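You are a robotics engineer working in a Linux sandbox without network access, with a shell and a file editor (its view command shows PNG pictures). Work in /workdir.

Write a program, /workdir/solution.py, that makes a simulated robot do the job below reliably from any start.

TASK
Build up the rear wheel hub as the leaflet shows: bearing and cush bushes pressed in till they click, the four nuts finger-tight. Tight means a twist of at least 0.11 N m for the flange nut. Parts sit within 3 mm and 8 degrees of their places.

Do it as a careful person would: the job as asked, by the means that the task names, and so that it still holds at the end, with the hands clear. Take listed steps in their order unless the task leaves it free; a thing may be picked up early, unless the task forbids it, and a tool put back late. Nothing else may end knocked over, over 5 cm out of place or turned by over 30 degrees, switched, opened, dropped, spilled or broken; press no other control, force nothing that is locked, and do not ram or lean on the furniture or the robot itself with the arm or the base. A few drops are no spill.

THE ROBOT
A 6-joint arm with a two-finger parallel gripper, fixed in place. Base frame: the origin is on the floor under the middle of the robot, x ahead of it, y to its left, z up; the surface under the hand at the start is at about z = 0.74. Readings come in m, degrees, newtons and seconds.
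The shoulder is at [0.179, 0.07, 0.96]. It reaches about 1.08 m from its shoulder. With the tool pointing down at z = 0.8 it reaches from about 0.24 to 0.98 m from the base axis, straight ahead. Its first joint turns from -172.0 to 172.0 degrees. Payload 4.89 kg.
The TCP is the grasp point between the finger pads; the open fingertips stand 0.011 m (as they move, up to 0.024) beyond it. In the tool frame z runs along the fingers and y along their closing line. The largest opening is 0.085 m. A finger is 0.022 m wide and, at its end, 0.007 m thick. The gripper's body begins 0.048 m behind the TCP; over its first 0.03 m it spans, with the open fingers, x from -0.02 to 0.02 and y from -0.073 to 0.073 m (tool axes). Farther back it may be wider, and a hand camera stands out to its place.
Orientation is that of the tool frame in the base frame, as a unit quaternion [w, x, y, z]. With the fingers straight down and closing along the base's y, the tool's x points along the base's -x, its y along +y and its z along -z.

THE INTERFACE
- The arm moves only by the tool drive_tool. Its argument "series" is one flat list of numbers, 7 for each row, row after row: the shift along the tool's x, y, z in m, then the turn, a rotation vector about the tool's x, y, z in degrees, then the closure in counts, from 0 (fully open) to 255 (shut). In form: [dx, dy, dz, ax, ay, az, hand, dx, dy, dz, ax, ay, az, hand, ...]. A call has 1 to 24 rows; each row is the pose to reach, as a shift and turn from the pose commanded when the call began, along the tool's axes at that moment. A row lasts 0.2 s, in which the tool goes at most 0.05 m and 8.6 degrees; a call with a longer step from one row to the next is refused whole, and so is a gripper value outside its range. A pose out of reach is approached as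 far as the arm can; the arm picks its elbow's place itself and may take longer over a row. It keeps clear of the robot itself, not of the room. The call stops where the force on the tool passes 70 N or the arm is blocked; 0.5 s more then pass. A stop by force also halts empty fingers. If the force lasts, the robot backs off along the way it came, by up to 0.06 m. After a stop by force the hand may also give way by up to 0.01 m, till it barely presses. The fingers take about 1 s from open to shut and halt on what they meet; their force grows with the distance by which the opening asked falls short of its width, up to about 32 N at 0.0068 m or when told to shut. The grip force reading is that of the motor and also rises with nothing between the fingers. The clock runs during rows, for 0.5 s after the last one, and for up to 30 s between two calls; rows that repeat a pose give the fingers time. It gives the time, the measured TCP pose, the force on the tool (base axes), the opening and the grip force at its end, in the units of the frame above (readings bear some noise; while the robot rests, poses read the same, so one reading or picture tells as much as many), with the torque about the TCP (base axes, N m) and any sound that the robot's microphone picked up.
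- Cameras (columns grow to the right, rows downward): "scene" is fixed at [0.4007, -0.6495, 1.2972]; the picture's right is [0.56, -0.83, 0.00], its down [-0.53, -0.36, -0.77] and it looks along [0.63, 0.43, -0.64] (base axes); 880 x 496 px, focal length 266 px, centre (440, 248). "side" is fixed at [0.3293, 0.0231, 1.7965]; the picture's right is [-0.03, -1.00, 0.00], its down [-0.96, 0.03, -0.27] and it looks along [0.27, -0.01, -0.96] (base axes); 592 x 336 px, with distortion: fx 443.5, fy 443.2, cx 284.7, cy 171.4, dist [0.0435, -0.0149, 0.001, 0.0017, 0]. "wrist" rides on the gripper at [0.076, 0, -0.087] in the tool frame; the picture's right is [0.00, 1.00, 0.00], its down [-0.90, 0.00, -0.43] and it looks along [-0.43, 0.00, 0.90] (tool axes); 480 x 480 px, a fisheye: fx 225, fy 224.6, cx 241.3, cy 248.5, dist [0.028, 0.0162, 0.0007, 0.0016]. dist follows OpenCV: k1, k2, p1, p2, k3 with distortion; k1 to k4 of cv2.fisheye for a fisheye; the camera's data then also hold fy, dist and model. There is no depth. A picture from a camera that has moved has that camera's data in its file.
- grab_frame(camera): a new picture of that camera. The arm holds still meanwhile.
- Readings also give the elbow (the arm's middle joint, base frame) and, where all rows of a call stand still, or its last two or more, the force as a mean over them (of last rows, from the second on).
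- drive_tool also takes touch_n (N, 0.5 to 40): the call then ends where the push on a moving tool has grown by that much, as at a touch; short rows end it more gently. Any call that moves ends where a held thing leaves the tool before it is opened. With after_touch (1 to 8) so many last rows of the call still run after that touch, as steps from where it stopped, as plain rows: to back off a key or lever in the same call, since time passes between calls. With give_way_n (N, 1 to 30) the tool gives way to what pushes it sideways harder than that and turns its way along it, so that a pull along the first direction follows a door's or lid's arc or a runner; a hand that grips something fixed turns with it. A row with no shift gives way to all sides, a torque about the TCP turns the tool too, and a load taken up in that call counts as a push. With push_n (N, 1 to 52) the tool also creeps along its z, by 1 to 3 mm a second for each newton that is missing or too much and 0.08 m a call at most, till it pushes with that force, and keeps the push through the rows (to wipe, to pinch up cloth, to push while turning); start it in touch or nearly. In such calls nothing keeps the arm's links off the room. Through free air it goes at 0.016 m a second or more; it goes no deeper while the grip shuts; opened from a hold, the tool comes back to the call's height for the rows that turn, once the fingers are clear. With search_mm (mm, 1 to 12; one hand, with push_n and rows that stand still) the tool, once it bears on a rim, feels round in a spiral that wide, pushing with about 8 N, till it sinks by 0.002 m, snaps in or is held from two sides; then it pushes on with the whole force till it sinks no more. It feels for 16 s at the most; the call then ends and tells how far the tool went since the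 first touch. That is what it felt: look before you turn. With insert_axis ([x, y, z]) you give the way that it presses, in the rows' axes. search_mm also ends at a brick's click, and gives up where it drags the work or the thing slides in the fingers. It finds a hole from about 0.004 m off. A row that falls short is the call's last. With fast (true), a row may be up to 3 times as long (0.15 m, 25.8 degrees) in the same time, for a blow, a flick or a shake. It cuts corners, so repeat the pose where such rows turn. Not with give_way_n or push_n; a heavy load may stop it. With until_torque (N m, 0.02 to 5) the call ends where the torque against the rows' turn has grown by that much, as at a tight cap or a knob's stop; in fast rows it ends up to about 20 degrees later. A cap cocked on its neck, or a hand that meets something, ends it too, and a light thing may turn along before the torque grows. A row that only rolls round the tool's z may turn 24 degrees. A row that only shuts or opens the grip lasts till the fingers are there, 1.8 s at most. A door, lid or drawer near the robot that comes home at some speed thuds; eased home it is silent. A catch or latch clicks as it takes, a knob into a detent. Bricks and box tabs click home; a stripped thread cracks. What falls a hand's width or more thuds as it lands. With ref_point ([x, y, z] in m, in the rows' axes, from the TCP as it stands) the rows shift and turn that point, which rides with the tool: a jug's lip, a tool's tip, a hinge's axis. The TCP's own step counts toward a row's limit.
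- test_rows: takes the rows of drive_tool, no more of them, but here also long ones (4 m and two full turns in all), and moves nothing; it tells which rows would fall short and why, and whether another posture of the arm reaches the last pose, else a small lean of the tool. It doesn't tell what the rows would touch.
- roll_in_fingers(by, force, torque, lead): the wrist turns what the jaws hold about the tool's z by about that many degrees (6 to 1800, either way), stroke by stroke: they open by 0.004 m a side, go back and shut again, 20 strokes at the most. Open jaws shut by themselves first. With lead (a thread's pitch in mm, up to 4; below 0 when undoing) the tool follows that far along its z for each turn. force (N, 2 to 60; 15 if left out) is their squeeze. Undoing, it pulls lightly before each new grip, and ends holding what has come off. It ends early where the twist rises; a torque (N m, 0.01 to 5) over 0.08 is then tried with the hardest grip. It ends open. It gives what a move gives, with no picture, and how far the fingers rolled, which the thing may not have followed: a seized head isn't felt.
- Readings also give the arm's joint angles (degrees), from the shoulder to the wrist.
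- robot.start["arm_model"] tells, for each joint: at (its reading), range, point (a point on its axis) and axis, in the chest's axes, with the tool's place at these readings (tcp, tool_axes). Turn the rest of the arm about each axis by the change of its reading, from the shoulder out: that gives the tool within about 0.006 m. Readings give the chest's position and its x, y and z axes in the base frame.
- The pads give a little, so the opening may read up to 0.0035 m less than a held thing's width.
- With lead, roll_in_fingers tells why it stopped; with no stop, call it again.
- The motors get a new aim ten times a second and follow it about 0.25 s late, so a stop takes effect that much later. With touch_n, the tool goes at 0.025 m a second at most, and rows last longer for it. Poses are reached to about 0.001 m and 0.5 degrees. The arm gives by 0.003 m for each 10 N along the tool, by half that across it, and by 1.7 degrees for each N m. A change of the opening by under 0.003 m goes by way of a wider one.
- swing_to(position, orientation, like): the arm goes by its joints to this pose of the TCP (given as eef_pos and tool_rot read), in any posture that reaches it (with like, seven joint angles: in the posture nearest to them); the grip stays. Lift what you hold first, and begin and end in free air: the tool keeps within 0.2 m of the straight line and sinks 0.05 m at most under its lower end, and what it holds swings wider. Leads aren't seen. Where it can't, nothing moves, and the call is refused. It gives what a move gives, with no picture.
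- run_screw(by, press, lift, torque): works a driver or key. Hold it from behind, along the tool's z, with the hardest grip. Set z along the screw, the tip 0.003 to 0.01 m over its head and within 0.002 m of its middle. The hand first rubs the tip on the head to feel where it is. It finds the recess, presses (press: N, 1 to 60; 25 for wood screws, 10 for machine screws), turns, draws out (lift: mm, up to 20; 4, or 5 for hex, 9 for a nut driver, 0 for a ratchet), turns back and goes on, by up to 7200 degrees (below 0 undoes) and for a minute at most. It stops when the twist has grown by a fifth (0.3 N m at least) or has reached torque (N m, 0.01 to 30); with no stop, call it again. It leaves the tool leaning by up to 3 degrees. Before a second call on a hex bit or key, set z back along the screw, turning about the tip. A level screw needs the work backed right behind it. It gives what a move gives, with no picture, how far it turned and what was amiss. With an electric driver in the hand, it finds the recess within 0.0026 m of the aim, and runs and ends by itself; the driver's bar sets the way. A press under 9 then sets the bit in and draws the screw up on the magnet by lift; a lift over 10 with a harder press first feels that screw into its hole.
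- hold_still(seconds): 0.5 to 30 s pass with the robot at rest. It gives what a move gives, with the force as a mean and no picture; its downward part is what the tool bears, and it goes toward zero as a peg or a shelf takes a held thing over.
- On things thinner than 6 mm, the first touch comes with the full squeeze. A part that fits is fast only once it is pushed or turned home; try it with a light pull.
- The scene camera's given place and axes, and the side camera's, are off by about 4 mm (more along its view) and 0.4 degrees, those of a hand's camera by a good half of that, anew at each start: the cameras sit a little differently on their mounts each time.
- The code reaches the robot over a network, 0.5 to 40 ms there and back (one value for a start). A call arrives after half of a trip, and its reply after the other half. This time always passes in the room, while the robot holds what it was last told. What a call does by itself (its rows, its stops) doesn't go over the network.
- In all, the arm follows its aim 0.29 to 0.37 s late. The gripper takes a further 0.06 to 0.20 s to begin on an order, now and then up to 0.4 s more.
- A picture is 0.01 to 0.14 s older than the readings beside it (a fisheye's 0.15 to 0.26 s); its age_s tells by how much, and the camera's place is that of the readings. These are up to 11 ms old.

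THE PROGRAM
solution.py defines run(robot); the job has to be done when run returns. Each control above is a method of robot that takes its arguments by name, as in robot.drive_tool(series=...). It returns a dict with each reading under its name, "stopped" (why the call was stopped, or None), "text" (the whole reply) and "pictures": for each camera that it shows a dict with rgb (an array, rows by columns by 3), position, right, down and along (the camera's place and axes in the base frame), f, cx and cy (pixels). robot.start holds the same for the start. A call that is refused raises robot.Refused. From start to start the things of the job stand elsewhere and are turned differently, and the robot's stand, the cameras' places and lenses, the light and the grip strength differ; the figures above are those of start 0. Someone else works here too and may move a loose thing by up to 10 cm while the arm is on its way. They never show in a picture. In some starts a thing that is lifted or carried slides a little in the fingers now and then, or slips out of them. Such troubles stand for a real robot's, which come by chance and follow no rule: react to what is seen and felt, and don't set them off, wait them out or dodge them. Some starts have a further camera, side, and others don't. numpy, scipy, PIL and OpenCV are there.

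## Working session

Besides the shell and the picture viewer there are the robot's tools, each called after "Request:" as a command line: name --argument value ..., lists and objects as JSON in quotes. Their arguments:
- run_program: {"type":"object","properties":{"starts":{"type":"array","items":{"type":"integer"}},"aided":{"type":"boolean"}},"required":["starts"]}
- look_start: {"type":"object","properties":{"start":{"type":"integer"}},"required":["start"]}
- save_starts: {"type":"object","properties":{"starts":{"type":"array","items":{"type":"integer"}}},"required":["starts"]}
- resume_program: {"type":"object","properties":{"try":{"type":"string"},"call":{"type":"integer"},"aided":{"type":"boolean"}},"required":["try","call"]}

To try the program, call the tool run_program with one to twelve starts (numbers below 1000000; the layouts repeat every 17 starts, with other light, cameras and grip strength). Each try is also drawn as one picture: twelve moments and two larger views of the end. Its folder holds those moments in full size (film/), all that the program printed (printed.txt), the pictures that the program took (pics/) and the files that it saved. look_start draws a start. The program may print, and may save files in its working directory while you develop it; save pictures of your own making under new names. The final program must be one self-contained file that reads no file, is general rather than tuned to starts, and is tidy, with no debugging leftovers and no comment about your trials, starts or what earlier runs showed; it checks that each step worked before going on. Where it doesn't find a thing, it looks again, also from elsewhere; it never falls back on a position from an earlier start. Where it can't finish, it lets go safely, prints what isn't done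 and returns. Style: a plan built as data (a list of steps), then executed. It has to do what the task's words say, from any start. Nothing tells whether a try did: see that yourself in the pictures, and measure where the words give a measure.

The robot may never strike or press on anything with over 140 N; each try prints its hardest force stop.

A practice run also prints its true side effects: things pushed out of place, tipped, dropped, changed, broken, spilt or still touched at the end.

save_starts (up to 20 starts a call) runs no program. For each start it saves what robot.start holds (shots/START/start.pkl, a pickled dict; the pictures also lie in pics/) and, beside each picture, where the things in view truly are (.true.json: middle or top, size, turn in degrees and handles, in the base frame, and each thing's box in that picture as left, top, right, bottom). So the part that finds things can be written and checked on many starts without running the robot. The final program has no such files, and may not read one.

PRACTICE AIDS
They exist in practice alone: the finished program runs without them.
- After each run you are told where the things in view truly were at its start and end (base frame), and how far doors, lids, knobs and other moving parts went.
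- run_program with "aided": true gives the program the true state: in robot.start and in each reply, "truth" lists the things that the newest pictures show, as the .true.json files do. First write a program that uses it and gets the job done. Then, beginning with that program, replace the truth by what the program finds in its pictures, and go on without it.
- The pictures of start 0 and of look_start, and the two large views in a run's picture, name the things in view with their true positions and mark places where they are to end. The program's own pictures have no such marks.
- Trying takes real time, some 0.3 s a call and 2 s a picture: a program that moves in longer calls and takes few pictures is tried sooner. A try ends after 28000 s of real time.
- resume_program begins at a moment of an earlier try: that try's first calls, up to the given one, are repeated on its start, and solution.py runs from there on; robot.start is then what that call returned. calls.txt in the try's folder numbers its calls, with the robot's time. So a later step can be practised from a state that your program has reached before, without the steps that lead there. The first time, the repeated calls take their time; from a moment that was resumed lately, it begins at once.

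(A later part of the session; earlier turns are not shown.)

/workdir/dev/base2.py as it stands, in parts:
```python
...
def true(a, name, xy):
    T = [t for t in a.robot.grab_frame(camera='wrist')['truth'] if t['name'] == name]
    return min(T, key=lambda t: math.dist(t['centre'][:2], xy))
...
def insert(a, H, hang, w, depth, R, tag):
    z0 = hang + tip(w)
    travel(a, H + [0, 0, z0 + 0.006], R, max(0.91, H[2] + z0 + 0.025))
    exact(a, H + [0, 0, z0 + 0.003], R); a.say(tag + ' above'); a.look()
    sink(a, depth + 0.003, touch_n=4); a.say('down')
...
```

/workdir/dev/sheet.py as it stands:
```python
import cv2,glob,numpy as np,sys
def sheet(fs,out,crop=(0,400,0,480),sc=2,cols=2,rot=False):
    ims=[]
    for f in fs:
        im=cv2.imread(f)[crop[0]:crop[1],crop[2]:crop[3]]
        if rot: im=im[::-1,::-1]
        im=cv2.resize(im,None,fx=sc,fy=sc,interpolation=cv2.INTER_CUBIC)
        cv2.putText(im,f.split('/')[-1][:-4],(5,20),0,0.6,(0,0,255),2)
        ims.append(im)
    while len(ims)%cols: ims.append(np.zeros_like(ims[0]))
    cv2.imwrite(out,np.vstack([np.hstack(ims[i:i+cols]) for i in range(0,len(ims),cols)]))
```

Request:
run_program --starts '[29,30,31,32,33]'

```text
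start 29: the program ran to its end; ended at 10 s after 9 calls; force stops 0; side effects: none; picture: runs/018_start29/film.png
truly, at the start (base frame, m): distance tube middle [0.632, -0.073, 0.762], turned 117.0 degrees; sprocket carrier middle [0.847, -0.154, 0.761], turned 89.0 degrees; bright drive sprocket middle [0.701, 0.246, 0.757], turned -110.0 degrees; axle collar middle [0.938, 0.116, 0.75], turned -8.0 degrees; wheel bearing middle [0.912, -0.315, 0.746], turned 155.0 degrees; cush bush middle [0.842, -0.249, 0.752], turned 17.0 degrees; cush bush middle [0.758, -0.141, 0.752], turned -35.0 degrees; cush bush middle [0.73, -0.317, 0.752], turned 12.0 degrees; cush bush middle [0.762, -0.252, 0.752], turned 79.0 degrees; flange nut middle [0.948, 0.069, 0.746], turned -104.0 degrees; flange nut middle [0.94, 0.03, 0.746], turned 133.0 degrees; flange nut middle [0.872, 0.335, 0.746], turned 89.0 degrees; flange nut middle [0.65, 0.075, 0.746], turned 120.0 degrees; sprocket board middle [0.701, 0.246, 0.747], turned -110.0 degrees
truly, at the end (base frame, m): distance tube middle [0.632, -0.073, 0.762], turned 117.0 degrees; sprocket carrier middle [0.847, -0.154, 0.761], turned 89.0 degrees; bright drive sprocket middle [0.701, 0.246, 0.757], turned -110.0 degrees; axle collar middle [0.938, 0.116, 0.75], turned -8.0 degrees; wheel bearing middle [0.912, -0.315, 0.746], turned 155.0 degrees; cush bush middle [0.842, -0.249, 0.752], turned 17.0 degrees; cush bush middle [0.758, -0.141, 0.752], turned -35.0 degrees; cush bush middle [0.73, -0.317, 0.752], turned 12.0 degrees; cush bush middle [0.762, -0.252, 0.752], turned 79.0 degrees; flange nut middle [0.948, 0.069, 0.746], turned -104.0 degrees; flange nut middle [0.94, 0.03, 0.746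], turned 133.0 degrees; flange nut middle [0.872, 0.335, 0.746], turned 89.0 degrees; flange nut middle [0.65, 0.075, 0.746], turned 120.0 degrees

start 30: the program ran to its end; ended at 10 s after 9 calls; force stops 0; side effects: none; picture: runs/018_start30/film.png
truly, at the start (base frame, m): distance tube middle [0.622, -0.628, 0.762], turned 84.0 degrees; sprocket carrier middle [0.499, -0.703, 0.761], turned -106.0 degrees; bright drive sprocket middle [0.675, -0.343, 0.757], turned -135.0 degrees; axle collar middle [0.284, -0.663, 0.75], turned 164.0 degrees; wheel bearing middle [0.364, -0.448, 0.746], turned -80.0 degrees; cush bush middle [0.246, -0.72, 0.752], turned -76.0 degrees; cush bush middle [0.503, -0.858, 0.752], turned -30.0 degrees; cush bush middle [0.543, -0.38, 0.752], turned -50.0 degrees; cush bush middle [0.33, -0.497, 0.752], turned -138.0 degrees; flange nut middle [0.756, -0.433, 0.746], turned 67.0 degrees; flange nut middle [0.854, -0.312, 0.746], turned -132.0 degrees; flange nut middle [0.717, -0.462, 0.746], turned 146.0 degrees; flange nut middle [0.387, -0.541, 0.746], turned -145.0 degrees; red-ringed bright gear middle [0.117, -0.817, 0.748], turned -135.0 degrees
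truly, at the end (base frame, m): distance tube middle [0.622, -0.628, 0.762], turned 84.0 degrees; sprocket carrier middle [0.499, -0.703, 0.761], turned -106.0 degrees; bright drive sprocket middle [0.675, -0.343, 0.757], turned -135.0 degrees; axle collar middle [0.284, -0.663, 0.75], turned 164.0 degrees; wheel bearing middle [0.364, -0.448, 0.746], turned -80.0 degrees; cush bush middle [0.246, -0.72, 0.752], turned -76.0 degrees; cush bush middle [0.503, -0.858, 0.752], turned -30.0 degrees; cush bush middle [0.543, -0.38, 0.752], turned -50.0 degrees; cush bush middle [0.33, -0.497, 0.752], turned -138.0 degrees; flange nut middle [0.756, -0.433, 0.746], turned 67.0 degrees; flange nut middle [0.854, -0.312, 0.746], turned -132.0 degrees; flange nut middle [0.717, -0.462, 0.746], turned 146.0 degrees; flange nut middle [0.387, -0.541, 0.746], turned -145.0 degrees

start 31: the program ran to its end; ended at 11 s after 9 calls; force stops 0; side effects: none; picture: runs/018_start31/film.png
truly, at the start (base frame, m): distance tube middle [0.507, -0.694, 0.762], turned 144.0 degrees; sprocket carrier middle [0.357, -0.683, 0.761], turned -38.0 degrees; bright drive sprocket middle [0.623, -0.325, 0.757], turned -131.0 degrees; axle collar middle [0.162, -0.482, 0.75], turned 164.0 degrees; wheel bearing middle [0.708, -0.463, 0.746], turned -11.0 degrees; cush bush middle [0.191, -0.665, 0.752], turned 163.0 degrees; cush bush middle [0.462, -0.626, 0.752], turned -88.0 degrees; cush bush middle [0.312, -0.446, 0.752], turned 17.0 degrees; cush bush middle [0.245, -0.372, 0.752], turned -145.0 degrees; flange nut middle [0.744, -0.196, 0.746], turned 149.0 degrees; flange nut middle [0.826, -0.321, 0.746], turned -6.0 degrees; flange nut middle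 [0.397, -0.432, 0.746], turned 43.0 degrees; flange nut middle [0.365, -0.391, 0.746], turned -154.0 degrees; sprocket board middle [0.623, -0.325, 0.747], turned -131.0 degrees
truly, at the end (base frame, m): distance tube middle [0.507, -0.694, 0.762], turned 144.0 degrees; sprocket carrier middle [0.357, -0.683, 0.761], turned -38.0 degrees; bright drive sprocket middle [0.623, -0.325, 0.757], turned -131.0 degrees; axle collar middle [0.162, -0.482, 0.75], turned 164.0 degrees; wheel bearing middle [0.708, -0.463, 0.746], turned -11.0 degrees; cush bush middle [0.191, -0.665, 0.752], turned 163.0 degrees; cush bush middle [0.462, -0.626, 0.752], turned -88.0 degrees; cush bush middle [0.312, -0.446, 0.752], turned 17.0 degrees; cush bush middle [0.245, -0.372, 0.752], turned -145.0 degrees; flange nut middle [0.744, -0.196, 0.746], turned 149.0 degrees; flange nut middle [0.826, -0.321, 0.746], turned -6.0 degrees; flange nut middle [0.397, -0.432, 0.746], turned 43.0 degrees; flange nut middle [0.365, -0.391, 0.746], turned -154.0 degrees

start 32: the program ran to its end; ended at 11 s after 9 calls; force stops 0; side effects: none; picture: runs/018_start32/film.png
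truly, at the start (base frame, m): distance tube middle [0.491, -0.617, 0.762], turned -48.0 degrees; sprocket carrier middle [0.44, -0.765, 0.761], turned -39.0 degrees; bright drive sprocket middle [0.74, -0.382, 0.757], turned -135.0 degrees; axle collar middle [0.632, -0.637, 0.75], turned -174.0 degrees; wheel bearing middle [0.38, -0.379, 0.746], turned 77.0 degrees; cush bush middle [0.294, -0.594, 0.752], turned -156.0 degrees; cush bush middle [0.297, -0.707, 0.752], turned -172.0 degrees; cush bush middle [0.364, -0.491, 0.752], turned 39.0 degrees; cush bush middle [0.437, -0.59, 0.752], turned -168.0 degrees; flange nut middle [0.663, -0.593, 0.746], turned -130.0 degrees; flange nut middle [0.898, -0.323, 0.746], turned 93.0 degrees; flange nut middle [0.849, -0.483, 0.746], turned 144.0 degrees; flange nut middle [0.678, -0.484, 0.746], turned 136.0 degrees
truly, at the end (base frame, m): distance tube middle [0.491, -0.617, 0.762], turned -48.0 degrees; sprocket carrier middle [0.44, -0.765, 0.761], turned -39.0 degrees; bright drive sprocket middle [0.74, -0.382, 0.757], turned -135.0 degrees; axle collar middle [0.632, -0.637, 0.75], turned -174.0 degrees; wheel bearing middle [0.38, -0.379, 0.746], turned 77.0 degrees; cush bush middle [0.294, -0.594, 0.752], turned -156.0 degrees; cush bush middle [0.297, -0.707, 0.752], turned -172.0 degrees; cush bush middle [0.364, -0.491, 0.752], turned 39.0 degrees; cush bush middle [0.437, -0.59, 0.752], turned -168.0 degrees; flange nut middle [0.663, -0.593, 0.746], turned -130.0 degrees; flange nut middle [0.898, -0.323, 0.746], turned 93.0 degrees; flange nut middle [0.849, -0.483, 0.746], turned 144.0 degrees; flange nut middle [0.678, -0.484, 0.746], turned 136.0 degrees

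start 33: the program ran to its end; ended at 10 s after 9 calls; force stops 0; side effects: none; picture: runs/018_start33/film.png
truly, at the start (base frame, m): distance tube middle [0.63, 0.297, 0.762], turned -113.0 degrees; sprocket carrier middle [0.799, 0.335, 0.761], turned 161.0 degrees; bright drive sprocket middle [0.249, 0.52, 0.757], turned -18.0 degrees; axle collar middle [0.559, 0.271, 0.75], turned 174.0 degrees; wheel bearing middle [0.578, 0.346, 0.746], turned 106.0 degrees; cush bush middle [0.664, 0.128, 0.752], turned -107.0 degrees; cush bush middle [0.661, 0.424, 0.752], turned -53.0 degrees; cush bush middle [0.476, 0.237, 0.752], turned -18.0 degrees; cush bush middle [0.662, 0.364, 0.752], turned 145.0 degrees; flange nut middle [0.353, 0.392, 0.746], turned 101.0 degrees; flange nut middle [0.483, 0.633, 0.746], turned -75.0 degrees; flange nut middle [0.63, 0.459, 0.746], turned 37.0 degrees; flange nut middle [0.542, 0.541, 0.746], turned -132.0 degrees; sprocket board middle [0.249, 0.52, 0.747], turned -18.0 degrees
truly, at the end (base frame, m): distance tube middle [0.63, 0.297, 0.762], turned -113.0 degrees; sprocket carrier middle [0.799, 0.335, 0.761], turned 161.0 degrees; bright drive sprocket middle [0.249, 0.52, 0.757], turned -18.0 degrees; axle collar middle [0.559, 0.271, 0.75], turned 174.0 degrees; wheel bearing middle [0.578, 0.346, 0.746], turned 106.0 degrees; cush bush middle [0.664, 0.128, 0.752], turned -107.0 degrees; cush bush middle [0.661, 0.424, 0.752], turned -53.0 degrees; cush bush middle [0.476, 0.237, 0.752], turned -18.0 degrees; cush bush middle [0.662, 0.364, 0.752], turned 145.0 degrees; flange nut middle [0.353, 0.392, 0.746], turned 101.0 degrees; flange nut middle [0.483, 0.633, 0.746],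 turned -75.0 degrees; flange nut middle [0.63, 0.459, 0.746], turned 37.0 degrees; flange nut middle [0.542, 0.541, 0.746], turned -132.0 degrees
```

```bash
cd /workdir && ls runs/017_start17 runs/017_start17/pics; python3 -c "
import sys,glob; sys.path.insert(0,'dev')
from sheet import sheet
fs=[]
for s in (17,21,28): fs+=sorted(glob.glob('runs/017_start%d/pics/*wrist.png'%s))[1:]
sheet(fs,'v/a.png',crop=(0,400,0,480),sc=1,cols=4)"
```

```text
runs/017_start17:
calls.txt
film
film.png
pics
printed.txt
solution.py

runs/017_start17/pics:
000_scene.json
000_scene.png
000_side.json
000_side.png
000_wrist.json
000_wrist.png
003_wrist.json
003_wrist.png
006_wrist.json
006_wrist.png
008_wrist.json
008_wrist.png
010_wrist.json
010_wrist.png
```

View /workdir/v/a.png

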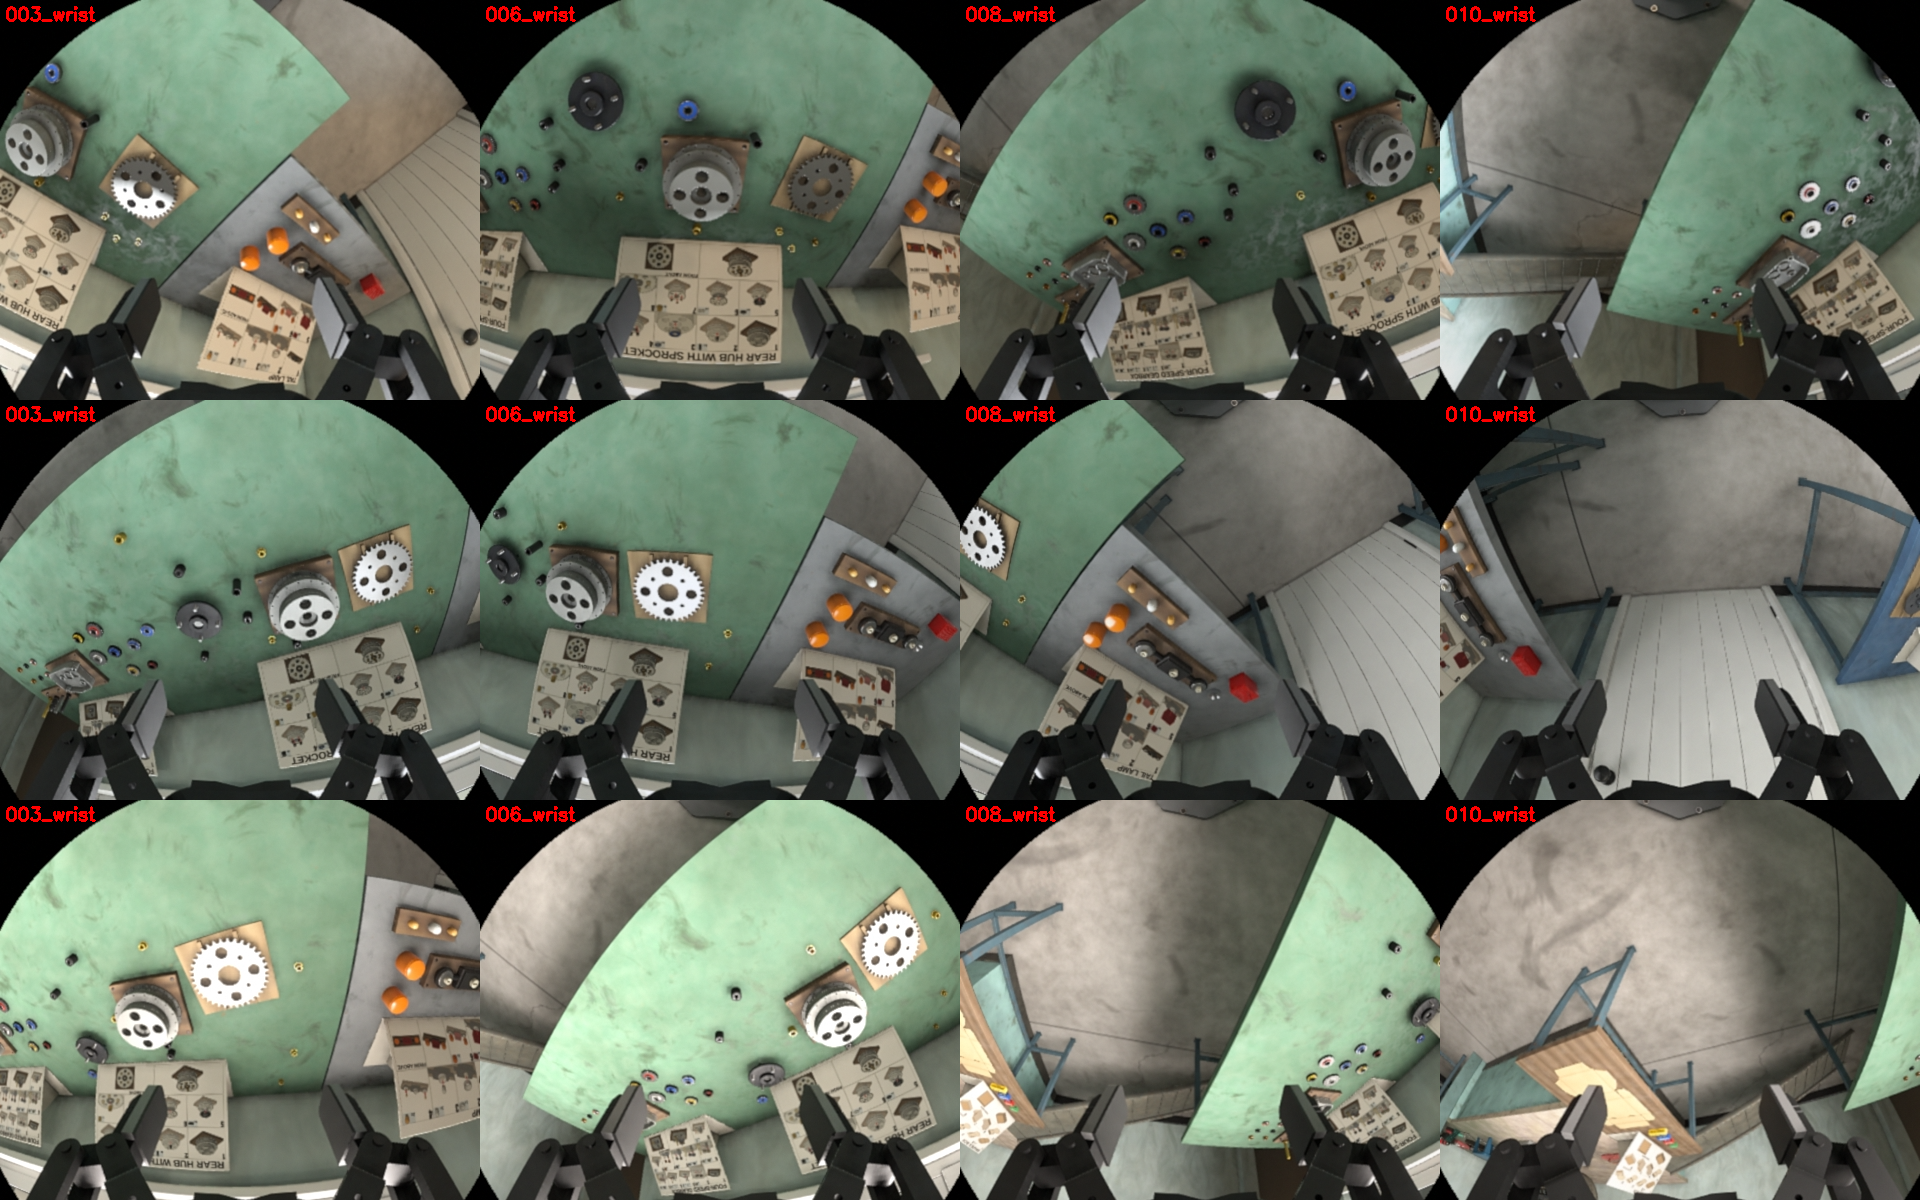

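```bash
mkdir -p /workdir/src && cd /workdir && cat > src/a_head.py <<'EOF'
"""Builds up the rear wheel hub as its leaflet shows. Lengths are in m, angles in degrees."""
import math
from dataclasses import dataclass, field

import cv2
import numpy as np
from scipy import ndimage
from scipy.optimize import least_squares
from scipy.spatial.transform import Rotation

UP = np.array([0.0, 0.0, 1.0])


def heading(degrees):
    """The level unit vector that points this way."""
    return np.array([math.cos(math.radians(degrees)), math.sin(math.radians(degrees)), 0.0])


def bearing_of(vector):
    return math.degrees(math.atan2(vector[1], vector[0]))


def wrap(angle, period=360.0):
    return (angle + period / 2) % period - period / 2


def at_height(point, z):
    return np.array([point[0], point[1], z])


def apart(a, b):
    """The level distance between two points."""
    return math.hypot(a[0] - b[0], a[1] - b[1])


def ring(count, start=0.0):
    """Level unit vectors, evenly spread round a circle."""
    turn = np.radians(start) + np.arange(count) * 2 * np.pi / count
    return np.stack([np.cos(turn), np.sin(turn), 0 * turn], -1)

EOF
cat > src/c_view.py <<'EOF'

class View:
    """A picture of the wrist's fisheye camera; mount is the error of its given place (shift, rotation vector)."""

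    def __init__(self, picture, mount=(0.0,) * 6):
        self.image = picture["rgb"].astype(np.float32)
        u, _, vt = np.linalg.svd(np.array([picture["right"], picture["down"], picture["along"]], float).T)
        self.given = np.array(picture["position"], float), u @ vt
        self.focal = np.array([picture["f"], picture["fy"]])
        self.centre = np.array([picture["cx"], picture["cy"]])
        self.dist = picture["dist"]
        self.correct(mount)

    def correct(self, mount):
        place, axes = self.given
        self.place = place + axes @ mount[:3]
        self.axes = axes @ Rotation.from_rotvec(mount[3:]).as_matrix()

    def _stretch(self, angle):
        a, k = angle * angle, self.dist
        return 1 + a * (k[0] + a * (k[1] + a * (k[2] + a * k[3])))

    def project(self, points):
        local = (np.asarray(points, float) - self.place) @ self.axes
        aside = np.hypot(local[..., 0], local[..., 1]) + 1e-12
        angle = np.arctan2(aside, local[..., 2])
        return local[..., :2] * (angle * self._stretch(angle) / aside)[..., None] * self.focal + self.centre

    def rays(self, pixels):
        flat = (np.asarray(pixels, float) - self.centre) / self.focal
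        size = np.hypot(flat[..., 0], flat[..., 1]) + 1e-12
        angle = size
        for _ in range(8):
            angle = size / self._stretch(angle)
        local = np.concatenate([flat * (np.sin(angle) / size)[..., None], np.cos(angle)[..., None]], -1)
        return local @ self.axes.T

    def on_level(self, pixels, z):
        rays = self.rays(pixels)
        return self.place + rays * ((z - self.place[2]) / rays[..., 2])[..., None]

    def sample(self, points, image=None):
        """The picture's values at these points in the room."""
        pixels = self.project(points).astype(np.float32)
        image = self.image if image is None else image
        flat = pixels.reshape(-1, pixels.shape[-2], 2)
        values = cv2.remap(image, flat[..., 0], flat[..., 1], cv2.INTER_CUBIC)
        return values.reshape(pixels.shape[:-1] + image.shape[2:])

    def shows(self, points):
        """Whether the points lie inside the lens's circle and clear of the open fingers."""
        offset = self.project(points) - self.centre
        across, down = np.abs(offset[..., 0]), offset[..., 1]
        return (np.hypot(across, down) < 232) & ((down < 24) | ((across < 62) & (down < 120)))


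class Grid:
    """A level, square raster; rows run along y and columns along x."""

    def __init__(self, centre, half, cell):
        self.cell = cell
        self.size = 2 * round(half / cell) + 1
        self.corner = np.array(centre[:2], float) - (self.size // 2) * cell

    def points(self, z):
        x, y = np.meshgrid(*(self.corner[:, None] + np.arange(self.size) * self.cell))
        return np.stack([x, y, np.full_like(x, z)], -1)

    def point(self, row, column, z):
        return at_height(self.corner + np.array([column, row]) * self.cell, z)

    def cells(self, points):
        """The rows and columns that the points fall on."""
        index = np.clip(np.rint((np.asarray(points)[..., :2] - self.corner) / self.cell).astype(int), 0, self.size - 1)
        return index[..., 1], index[..., 0]

EOF
cat > dev/io_.py <<'EOF'
import json, glob, cv2, numpy as np, re
def load(f):
    d=json.load(open(f[:-4]+'.json')); d['rgb']=cv2.imread(f)[:,:,::-1].copy(); return d
def wrist(run): return sorted(glob.glob(f'/workdir/runs/{run}/pics/*wrist.png'))
def truth(layout):
    T={}
    for f in glob.glob(f'/workdir/shots/{layout%17}/pics/*.true.json'):
        for t in json.load(open(f))['things']:
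            T[(t['name'],round(t['centre'][0],2),round(t['centre'][1],2))]=t
    return list(T.values())
EOF
cat > dev/t1.py <<'EOF'
import sys,time; sys.path.insert(0,'dev')
from io_ import *
exec(open('src/a_head.py').read()); exec(open('src/c_view.py').read())
def likeness(view, grid, z, holes, outer):
    pts = grid.points(z)
    grey = np.log(view.sample(pts).mean(-1).clip(0) + 10).astype(np.float32)
    n = int(outer / grid.cell)
    local = Grid((0, 0), n * grid.cell, grid.cell).points(0)
    disc = (np.linalg.norm(local, axis=-1) < outer).astype(np.float32); disc /= disc.sum()
    mean = cv2.filter2D(grey, -1, disc)
    spread = np.sqrt(np.maximum(cv2.filter2D(grey * grey, -1, disc) - mean ** 2, 0) + 0.003)
    out = []
    for turn in range(0, 90, 15):
        pattern = np.ones_like(disc)
        for R, r, start in holes:
            for c in R * ring(4, turn + start):
                pattern[np.linalg.norm(local - c, axis=-1) < r] = 0
        pattern -= (pattern * disc).sum(); pattern /= np.sqrt((pattern ** 2 * disc).sum())
        out.append(cv2.filter2D(grey, -1, pattern * disc) / spread)
    seen = cv2.erode(view.shows(pts).astype(np.uint8), np.ones((n, n)))
    return np.array(out) * seen
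for s in range(17,34):
    run=glob.glob(f'runs/01[78]_start{s}')[0].split('/')[-1]
    t0=time.time()
    V=[View(load(f)) for f in wrist(run)]
    g=Grid((0.55,-0.05),0.8,0.003)
    S=np.array([likeness(v,g,0.828,[(0,0.0186,0),(0.037,0.0112,0)],0.053) for v in V])
    S2=ndimage.maximum_filter(S,size=(1,1,3,3))
    S2=np.sort(S2,0)[-2:].mean(0)
    M=S2.max(0)
    r,c=np.unravel_index(M.argmax(),M.shape); k=S2[:,r,c].argmax()
    b=M[r,c]; per=S[:,k,r-2:r+3,c-2:c+3].max((1,2))
    M2=M.copy(); M2[max(0,r-15):r+15,max(0,c-15):c+15]=0
    r2,c2=np.unravel_index(M2.argmax(),M2.shape)
    print(s,g.point(r,c,0)[:2].round(3),k*15,'%.2f'%b,per.round(2),'next %.2f'%M2.max(),g.point(r2,c2,0)[:2].round(2),'%.1fs'%(time.time()-t0))
EOF
python3 dev/t1.py
```

```text
17 [0.652 0.025] 0 0.88 [ 0.    0.    0.89  0.87 -0.  ] next 0.43 [0.74 0.72] 2.1s
18 [ 0.484 -0.518] 45 0.84 [ 0.83  0.84  0.83 -0.   -0.  ] next 0.48 [ 0.53 -0.21] 2.3s
19 [ 0.805 -0.026] 0 0.87 [ 0.    0.    0.87  0.87 -0.  ] next 0.43 [0.66 0.18] 2.3s
20 [ 0.52  -0.479] 45 0.87 [ 0.87  0.87  0.85  0.   -0.  ] next 0.49 [ 0.62 -0.24] 2.4s
21 [ 0.409 -0.587] 45 0.84 [ 0.    0.83  0.86 -0.   -0.  ] next 0.48 [ 0.47 -0.44] 2.2s
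22 [ 0.556 -0.446] 45 0.86 [ 0.83  0.85  0.87  0.   -0.  ] next 0.43 [ 0.67 -0.26] 2.4s
23 [ 0.451 -0.554] 45 0.87 [ 0.85  0.86  0.87 -0.   -0.  ] next 0.47 [ 0.51 -0.6 ] 2.4s
24 [ 0.451 -0.554] 45 0.88 [ 0.    0.86  0.89 -0.   -0.  ] next 0.45 [ 0.5  -0.61] 2.5s
25 [ 0.52  -0.557] 45 0.85 [ 0.    0.84  0.86 -0.   -0.  ] next 0.45 [ 0.59 -0.37] 2.3s
26 [ 0.655 -0.071] 0 0.86 [ 0.86 -0.    0.86  0.86  0.  ] next 0.44 [0.75 0.63] 2.3s
27 [ 0.451 -0.629] 45 0.86 [ 0.    0.86  0.87 -0.   -0.  ] next 0.47 [ 0.62 -0.46] 2.2s
28 [0.691 0.31 ] 45 0.82 [ 0.    0.84  0.8  -0.   -0.  ] next 0.65 [0.5  0.33] 2.4s
29 [0.811 0.025] 0 0.82 [ 0.    0.83  0.81  0.8  -0.  ] next 0.41 [0.66 0.22] 2.4s
30 [ 0.553 -0.518] 45 0.84 [ 0.    0.84  0.84  0.   -0.  ] next 0.42 [ 0.6  -0.57] 2.7s
31 [ 0.523 -0.485] 45 0.87 [ 0.    0.88  0.86  0.   -0.  ] next 0.62 [ 0.58 -0.31] 2.2s
32 [ 0.559 -0.518] 45 0.84 [ 0.    0.84  0.84  0.   -0.  ] next 0.42 [ 0.62 -0.56] 1.9s
33 [0.475 0.448] 45 0.83 [ 0.84  0.81  0.   -0.   -0.  ] next 0.37 [0.74 0.58] 2.2s
```

```bash
cd /workdir && head -16 runs/011_start0/printed.txt | cut -c1-150; sed -n 1,80p dev/m2.py; ls runs/005_start0/pics/*wrist.png | wc -l; sed -n '/^def run/,$p' runs/005_start0/solution.py
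```

```text
swing [ 0.2  0.  -0.1] [-0.001, -0.174, 0.985, 0.001] 2.9 None
   down [0.1 0.1 0.2] [-0.002, -0.174, 0.985, 0.001] 5.6 None
swing [-0.03 -0.51 -0.1 ] [-0.001, -0.174, 0.985, 0.001] 6.5 None
   down [-0.13 -0.31 -0.4 ] [-0.001, -0.174, 0.985, 0.001] 9.2 None
swing [ 0.44 -0.02 -0.3 ] [-0.001, -0.174, 0.985, 0.001] 10.2 None
   down [-0.36 -0.02  0.7 ] [-0.001, -0.174, 0.985, 0.001] 12.9 None
swing [ 0.41  0.27 -0.1 ] [-0.001, -0.174, 0.985, 0.001] 13.8 None
   down [-0.19 -0.13  0.7 ] [-0.001, -0.174, 0.985, 0.001] 16.5 None
swing [0.08 0.06 0.  ] [-0.001, -0.179, 0.984, 0.001] 17.4 None
   down [-0.22 -0.04 -0.7 ] [-0.001, -0.179, 0.984, 0.001] 20.1 None
swing [-0.25 -0.45 -0.2 ] [-0.001, -0.179, 0.984, 0.001] 21.1 None
   down [ 0.35  0.35 -0.2 ] [-0.001, -0.179, 0.984, 0.001] 23.8 None
swing [ 0.22 -0.16 -0.3 ] [-0.001, -0.179, 0.984, 0.001] 24.7 None
   down [-0.18  0.14  0.  ] [-0.001, -0.179, 0.984, 0.001] 27.4 None
swing [ 0.39  0.23 -0.1 ] [-0.001, -0.179, 0.984, 0.001] 28.3 None
   down [-0.11  0.33 -0.1 ] [-0.001, -0.179, 0.984, 0.001] 31.0 None
import sys; sys.path.insert(0,'dev')
from vis0 import *
fs=sorted(glob.glob('runs/005_start0/pics/*wrist.png'))[1:]
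fs4=sorted(glob.glob('runs/004_start0/pics/*wrist.png'))[1:]
V=[View(load(f)) for f in fs]; V4=[View(load(f)) for f in fs4]
names='hx hy hz hyaw rb rp Rp Ro sx sy sz syaw sc sb sB ss sS cx cy cz cR bz br'.split()
x0=[0.660,0.030,0.8277,0,0.0185,0.011,0.0366,0.0543, 0.6527,0.2795,0.76,np.radians(-11),0.022,0.011,0.048,0.0043,0.042, 0.508,-0.167,0.7645,0.0535,0.774,0.0215]
N=len(names)
def circ(x,o):
    d=dict(zip(names,x)); C=[]
    def ring(cx,cy,z,R,yaw,r):
        for k in range(4): C.append((np.array([cx+R*np.cos(yaw+k*np.pi/2),cy+R*np.sin(yaw+k*np.pi/2),z]),r,0))
    if o==0:
        C.append((np.array([d['hx'],d['hy'],d['hz']]),d['rb'],1)); ring(d['hx'],d['hy'],d['hz'],d['Rp'],d['hyaw'],d['rp']); C.append((np.array([d['hx'],d['hy'],d['hz']]),d['Ro'],0))
    if o==1:
        C.append((np.array([d['sx'],d['sy'],d['sz']]),d['sc'],0)); ring(d['sx'],d['sy'],d['sz'],d['sB'],d['syaw'],d['sb']); ring(d['sx'],d['sy'],d['sz'],d['sS'],d['syaw']+np.pi/4,d['ss'])
    if o==2:
        C.append((np.array([d['cx'],d['cy'],d['cz']]),d['cR'],0)); C.append((np.array([d['cx'],d['cy'],d['bz']]),d['br'],0))
    return C
sets=[(v,0) for v in V[:8]+V4[4:7]]+[(v,1) for v in V[8:16]+V4[7:10]]+[(v,2) for v in V[16:24]+V4[10:13]]
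for free_f in (0,1):
    x=np.r_[x0,np.load('dev/fix0.npy'),0]
    for reach in (0.002,0.0012,0.001):
        obs=[]
        for v,o in sets:
            v.set(x[N:])
            for j,(c,r,sg) in enumerate(circ(x,o)):
                uv,g=rim_points(v,c,r,reach,sg,minc=4,n=max(16,int(r*2000)))
                if o==2 and j==0:
                    P=v.on_plane(uv,c[2]); uv=uv[((P-c)@(v.p-c)<0)]
                obs.append((v,o,j,uv))
        def res(x):
            C=[circ(x,o) for o in range(3)]; out=[]
            for v,o in sets: v.set(x[N:])
            for v,o,j,uv in obs:
                c,r,_=C[o][j]
                P=v.on_plane(uv,c[2]); e=P-c; dd=np.linalg.norm(e,axis=1)
                q=v.project(c+e*(r/dd)[:,None]); out.append(np.linalg.norm(q-uv,axis=1)*np.sign(dd-r))
            out.append([x[-1]*(1 if free_f else 1e5)])
            return np.concatenate(out)
        s=least_squares(res,x,loss='soft_l1',f_scale=0.15,x_scale=0.001,max_nfev=15); x=s.x
    print({n:round(a*(57.3 if 'yaw' in n else 1000),2) for n,a in zip(names,x.tolist())},x[N:N+3]*1000,np.degrees(x[N+3:N+6]),x[-1],np.median(abs(s.fun)))
    if not free_f: np.save('dev/fix0b.npy',x[N:N+6])
28
def run(robot):
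    a = Arm(robot)
    a.go([0.62, 0.04, 1.0], down(0))
    def shot(name, p, R, via=None):
        if via is not None:
            a.go([a.p[0], a.p[1], via]); a.go([p[0], p[1], via], R)
        a.fine(p, R, verbose=True)
        a.say(name)
        a.look()
    for name, c, d in (('hub', [0.681, 0.03, 0.83], 0.16), ('spr', [0.653, 0.28, 0.76], 0.17), ('car', [0.508, -0.167, 0.775], 0.15)):
        first = True
        for yaw, tilt, dd in ((0,0,0), (60,0,0), (120,0,0), (30,-25,0.02), (-60,0,0), (-120,0,0), (-45,15,0.02), (0,0,0.1)):
            shot(name, *aim(c, d + dd, yaw, tilt), via=0.95 if first else None)
            first = False
    a.go([0.45,-0.05,0.9], down(0))
    for h in (60,120,180,220,255,220,180,120,0):
        a.grip(h); a.say('hand %d'%h)
        if h in (120,255): a.look()
    a.go([0.45,-0.05,0.78])
    for h in (0,100,150,200,255):
        a.grip(h)
        a.go([0.45,-0.05,0.74], down(0), step=0.002, touch_n=3); a.say('touch %d'%h)
        a.last = robot.hold_still(seconds=0.5); a.say('still')
        a.go([0.45,-0.05,0.775])
```

```bash
cd /workdir && cat > dev/t2.py <<'EOF'
import sys,time; sys.path.insert(0,'dev')
from io_ import *
exec(open('src/a_head.py').read()); exec(open('src/c_view.py').read())
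ims=[]
for s,k in ((17,2),(17,3),(21,1),(28,1),(19,2),(24,2),(27,1),(30,2)):
    run=glob.glob(f'runs/01[78]_start{s}')[0].split('/')[-1]
    I=load(wrist(run)[k])['rgb'].astype(np.float32)[:330]
    L=np.log(cv2.GaussianBlur(I,(0,0),0.7)+8)
    a=L[...,1]-L[...,0]; b=L[...,1]-L[...,2]
    ims.append(np.vstack([I[...,::-1],cv2.cvtColor(np.clip(a*500+80,0,255).astype(np.uint8),cv2.COLOR_GRAY2BGR)]))
    print(s,np.percentile(a[a>0.12],[10,50,90]).round(2),np.percentile(b[a>0.12],[10,50,90]).round(2))
cv2.imwrite('v/a.png',np.vstack([np.hstack(ims[:4]),np.hstack(ims[4:])]))
EOF
python3 dev/t2.py
```

```text
17 [0.21 0.24 0.26] [0.16 0.19 0.21]
17 [0.21 0.24 0.27] [0.16 0.18 0.21]
21 [0.21 0.24 0.26] [0.15 0.17 0.19]
28 [0.17 0.19 0.2 ] [0.19 0.2  0.22]
19 [0.2  0.23 0.25] [0.17 0.18 0.2 ]
24 [0.18 0.2  0.22] [0.2  0.22 0.23]
27 [0.24 0.27 0.29] [0.18 0.19 0.21]
30 [0.17 0.18 0.2 ] [0.21 0.22 0.24][ WARN:0@1.562] global loadsave.cpp:1063 imwrite_ Unsupported depth image for selected encoder is fallbacked to CV_8U.
```

View /workdir/v/a.png

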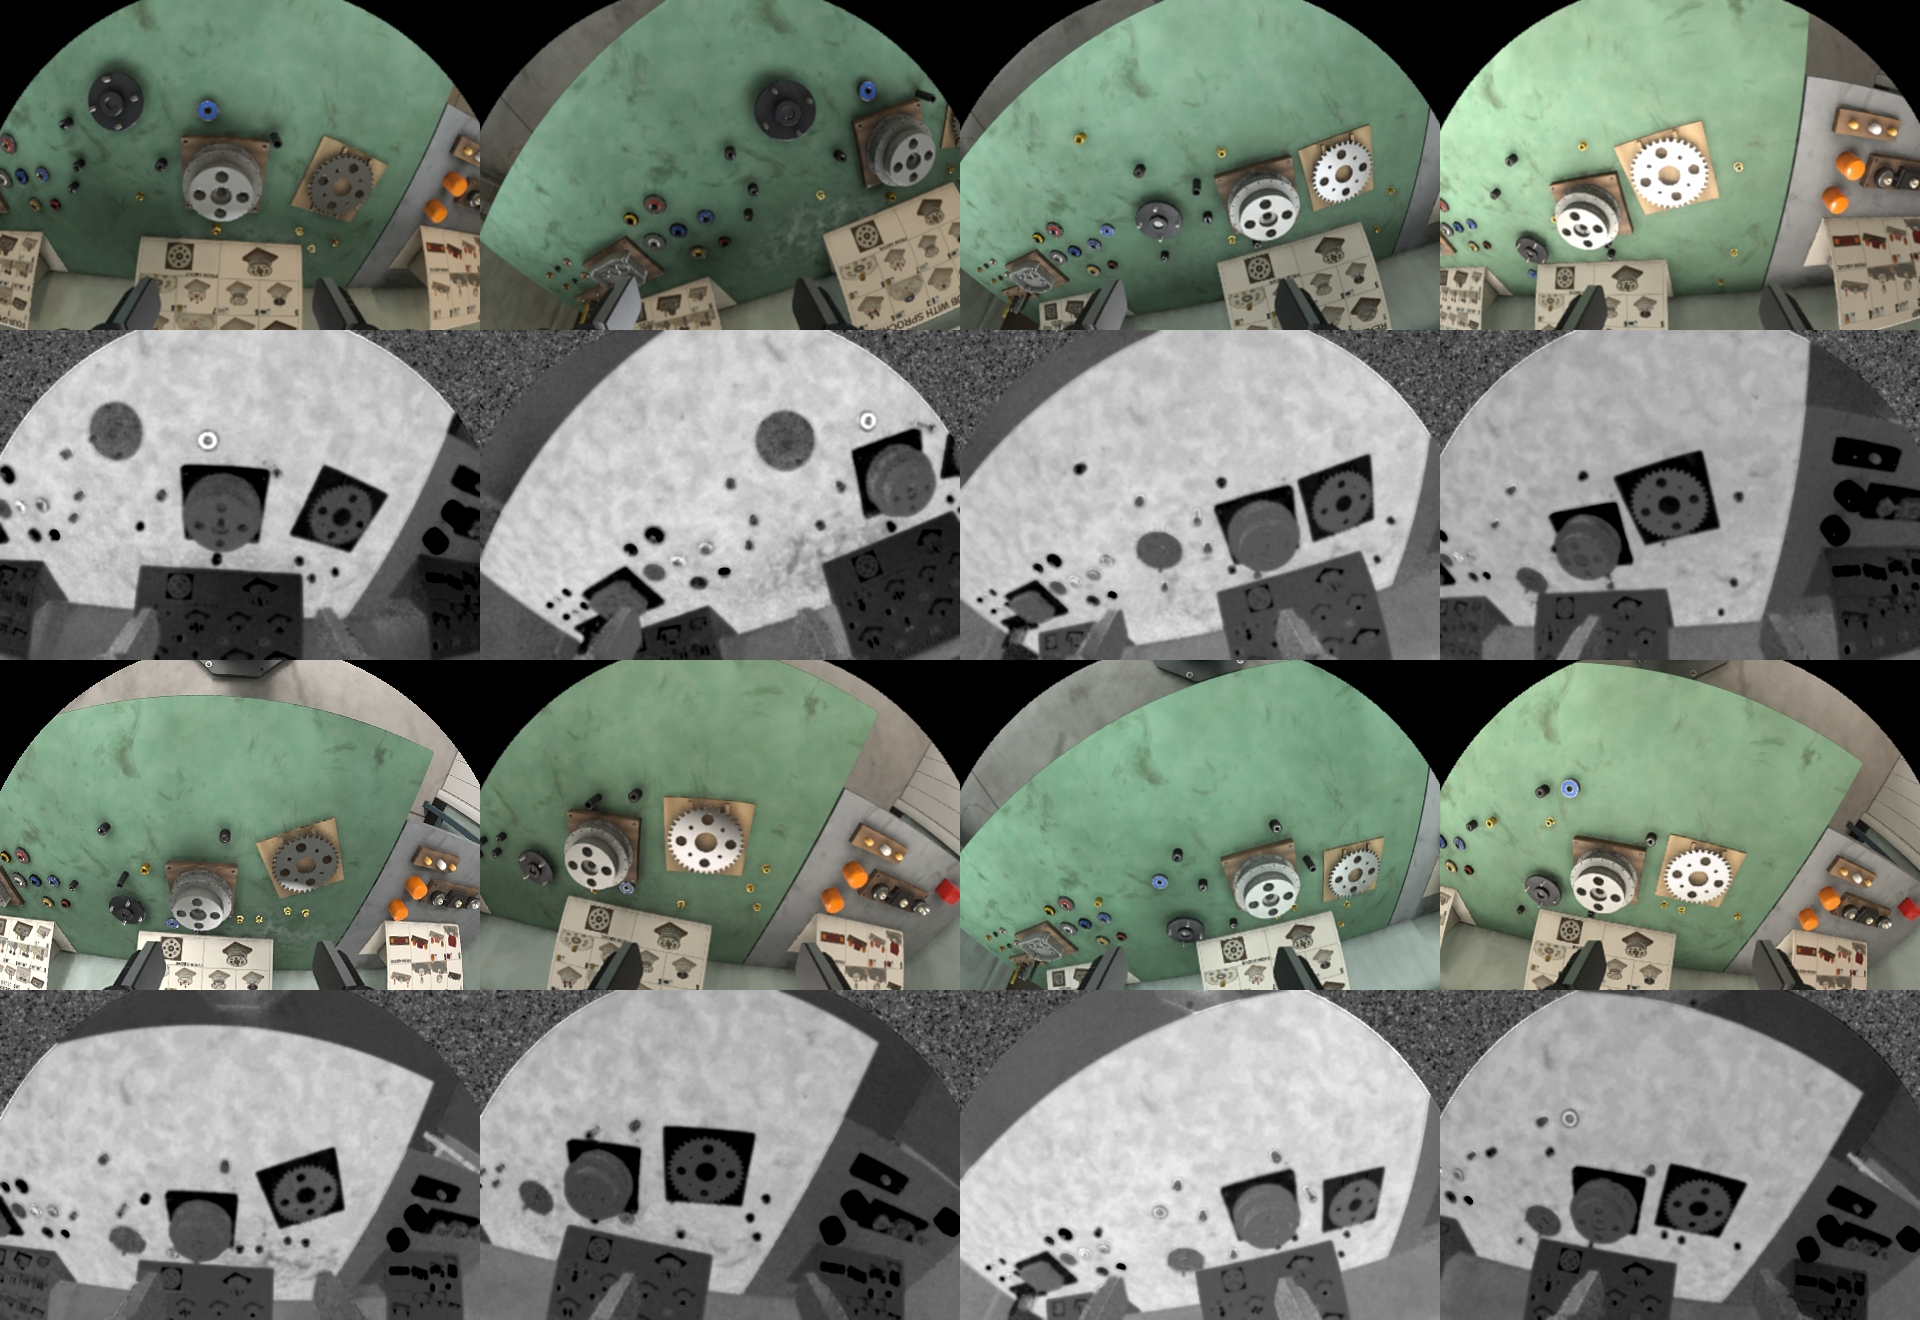

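```bash
cd /workdir && cat > dev/t3.py <<'EOF'
import sys; sys.path.insert(0,'dev')
from vis0 import *
from base import down
out=[]
for n,yaw,p,ax in ((26,124,[0.6207,-0.4497,1.0996],0),(29,34,[0.6204,-0.4497,1.102],1),(32,34,[0.6209,-0.4507,1.0997],1),(38,34,[0.6196,-0.4492,1.0993],1)):
    v=View(load('runs/011_start0/pics/%03d_scene.png'%n)); R=down(yaw)
    res=0.0005
    a,z=np.meshgrid(np.arange(-0.11,0.12,res),np.arange(-0.26,0.04,res))
    P=np.array(p)+a[...,None]*R[:,ax]+z[...,None]*R[:,2]
    uv=v.project(P).astype(np.float32)
    im=cv2.remap(v.rgb,uv[...,0],uv[...,1],cv2.INTER_CUBIC)[...,::-1]
    im=(255*(im/255.)**0.6).astype(np.uint8).copy()
    for t in np.arange(-0.1,0.121,0.02):
        x=int((t+0.11)/res); cv2.line(im,(x,0),(x,600),(0,0,255) if abs(t)<1e-6 else (0,200,255),1); cv2.putText(im,'%d'%round(t*1000),(x+1,595),0,0.4,(0,0,200))
    for t in np.arange(-0.24,0.04,0.02):
        y=int((t+0.26)/res); cv2.line(im,(0,y),(460,y),(0,0,255) if abs(t)<1e-6 else (0,200,255),1); cv2.putText(im,'%d'%round(t*1000),(0,y-2),0,0.4,(0,0,200))
    out.append(im)
cv2.imwrite('v/a.png',np.hstack(out))
EOF
python3 dev/t3.py; python3 - <<'EOF'
import sys; sys.path.insert(0,'/workdir/dev')
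from io_ import *
import math
H={0:(0.66,0.03,0),1:(0.487,-0.52,-45),2:(0.81,-0.026,0),3:(0.523,-0.481,-45),4:(0.411,-0.59,-45),5:(0.559,-0.449,-45),6:(0.453,-0.557,-45),7:(0.454,-0.557,-45),8:(0.523,-0.56,-45),9:(0.66,-0.071,0),10:(0.454,-0.632,-45),11:(0.695,0.313,45),12:(0.815,0.025,0),13:(0.556,-0.521,-45),14:(0.526,-0.488,-45),15:(0.562,-0.521,-45),16:(0.478,0.451,50)}
for s,(x,y,h) in H.items():
    c,sn=math.cos(math.radians(h)),math.sin(math.radians(h)); o=[]
    for t in truth(s):
        if any(k in t['name'] for k in ('tube','bearing','bush','sprocket','nut','collar')) and 'board' not in t['name']:
            dx,dy=t['centre'][0]-x,t['centre'][1]-y
            o.append('%s(%d,%d)'%(t['name'].split()[-1][:2],1000*(c*dx+sn*dy),1000*(-sn*dx+c*dy)))
    print(s,' '.join(sorted(o)))
EOF
```

```text
0 be(-128,-33) bu(-122,-319) bu(-21,-124) bu(-28,-316) bu(27,-354) ca(-152,-197) co(140,-9) nu(136,192) nu(163,302) nu(193,243) nu(58,-187) sp(-7,250) tu(-87,89)
1 be(122,74) bu(-114,-98) bu(-125,-194) bu(-260,-100) bu(-38,-159) ca(78,-215) co(125,24) nu(-149,-21) nu(21,390) nu(45,125) nu(50,191) sp(-137,220) tu(122,-323)
2 be(129,-86) bu(-152,54) bu(-166,-207) bu(-2,-362) bu(140,-16) ca(74,-208) co(-61,-128) nu(54,229) nu(57,283) nu(93,157) nu(97,105) sp(-102,232) tu(-36,-188)
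3 be(-137,-48) bu(-216,24) bu(-248,-180) bu(106,-12) bu(22,-326) ca(36,-172) co(-117,-220) nu(-84,113) nu(100,93) nu(159,403) nu(224,293) sp(-31,226) tu(-167,45)
4 be(-36,-366) bu(-145,-205) bu(133,-26) bu(14,-118) bu(96,-267) ca(-22,-222) co(-260,-280) nu(-120,-43) nu(107,-84) nu(80,356) sp(-10,200) tu(-74,-111)
5 be(53,-312) bu(-101,132) bu(-154,-55) bu(-275,-57) bu(-61,-327) ca(-58,-218) co(-127,-395) nu(-100,-55) nu(-164,25) nu(-36,-113) nu(128,67) sp(29,202) tu(98,-149)
6 be(-128,-185) bu(-235,-55) bu(-250,-250) bu(-28,-135) bu(138,-121) ca(92,-221) co(117,42) nu(-184,26) nu(140,3) nu(36,142) nu(65,342) sp(-85,214) tu(-108,75)
7 be(101,54) bu(-132,69) bu(24,-390) bu(4,-306) bu(56,-346) ca(78,-200) co(122,-31) nu(-28,363) nu(128,195) nu(33,347) nu(89,386) sp(-65,218) tu(-114,-11)
8 be(-19,-161) bu(-129,-284) bu(-161,-135) bu(-89,-231) bu(14,-326) ca(81,-215) co(-55,-107) nu(109,221) nu(118,79) nu(48,-88) nu(6,344) sp(-33,196) tu(116,-44)
9 be(-157,56) bu(-18,-168) bu(-71,-415) bu(154,-325) bu(18,-323) ca(75,-176) co(148,-84) nu(-160,-136) nu(147,5) nu(39,208) nu(55,126) sp(-114,208) tu(-181,-285)
10 be(-77,-224) bu(-129,-154) bu(-129,53) bu(-35,-132) bu(120,-98) ca(94,-229) co(-78,-410) nu(125,74) nu(139,24) nu(172,239) nu(262,229) sp(50,243) tu(-23,115)
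11 be(226,-330) bu(-161,-151) bu(-91,-255) bu(147,0) bu(94,-48) ca(103,-241) co(9,-106) nu(-147,24) nu(-70,323) nu(176,329) nu(305,299) sp(-66,185) tu(88,16)
12 be(97,-340) bu(-52,-277) bu(-56,-165) bu(-84,-342) bu(27,-274) ca(32,-179) co(123,91) nu(-164,49) nu(125,4) nu(133,44) nu(57,310) sp(-113,221) tu(-182,-98)
13 be(-187,-84) bu(-108,90) bu(-176,-142) bu(-78,-359) bu(200,-275) ca(88,-168) co(-91,-292) nu(-105,-133) nu(62,358) nu(72,155) nu(79,203) sp(-41,210) tu(122,-28)
14 be(111,146) bu(-111,-362) bu(-181,-121) bu(-280,-116) bu(52,-142) ca(18,-257) co(-261,-253) nu(-130,-51) nu(-182,-45) nu(-52,360) nu(94,330) sp(-46,183) tu(132,-159)
15 be(-229,-28) bu(-137,-241) bu(-161,-118) bu(-39,-137) bu(-55,-318) ca(86,-258) co(131,-32) nu(122,20) nu(176,229) nu(55,108) nu(97,377) sp(27,224) tu(17,-118)
16 be(-16,-144) bu(-127,-350) bu(-165,-136) bu(51,-196) bu(96,-157) ca(117,-320) co(-85,-177) nu(-125,57) nu(104,-110) nu(110,8) nu(142,113) sp(-94,219) tu(-20,-215)
```

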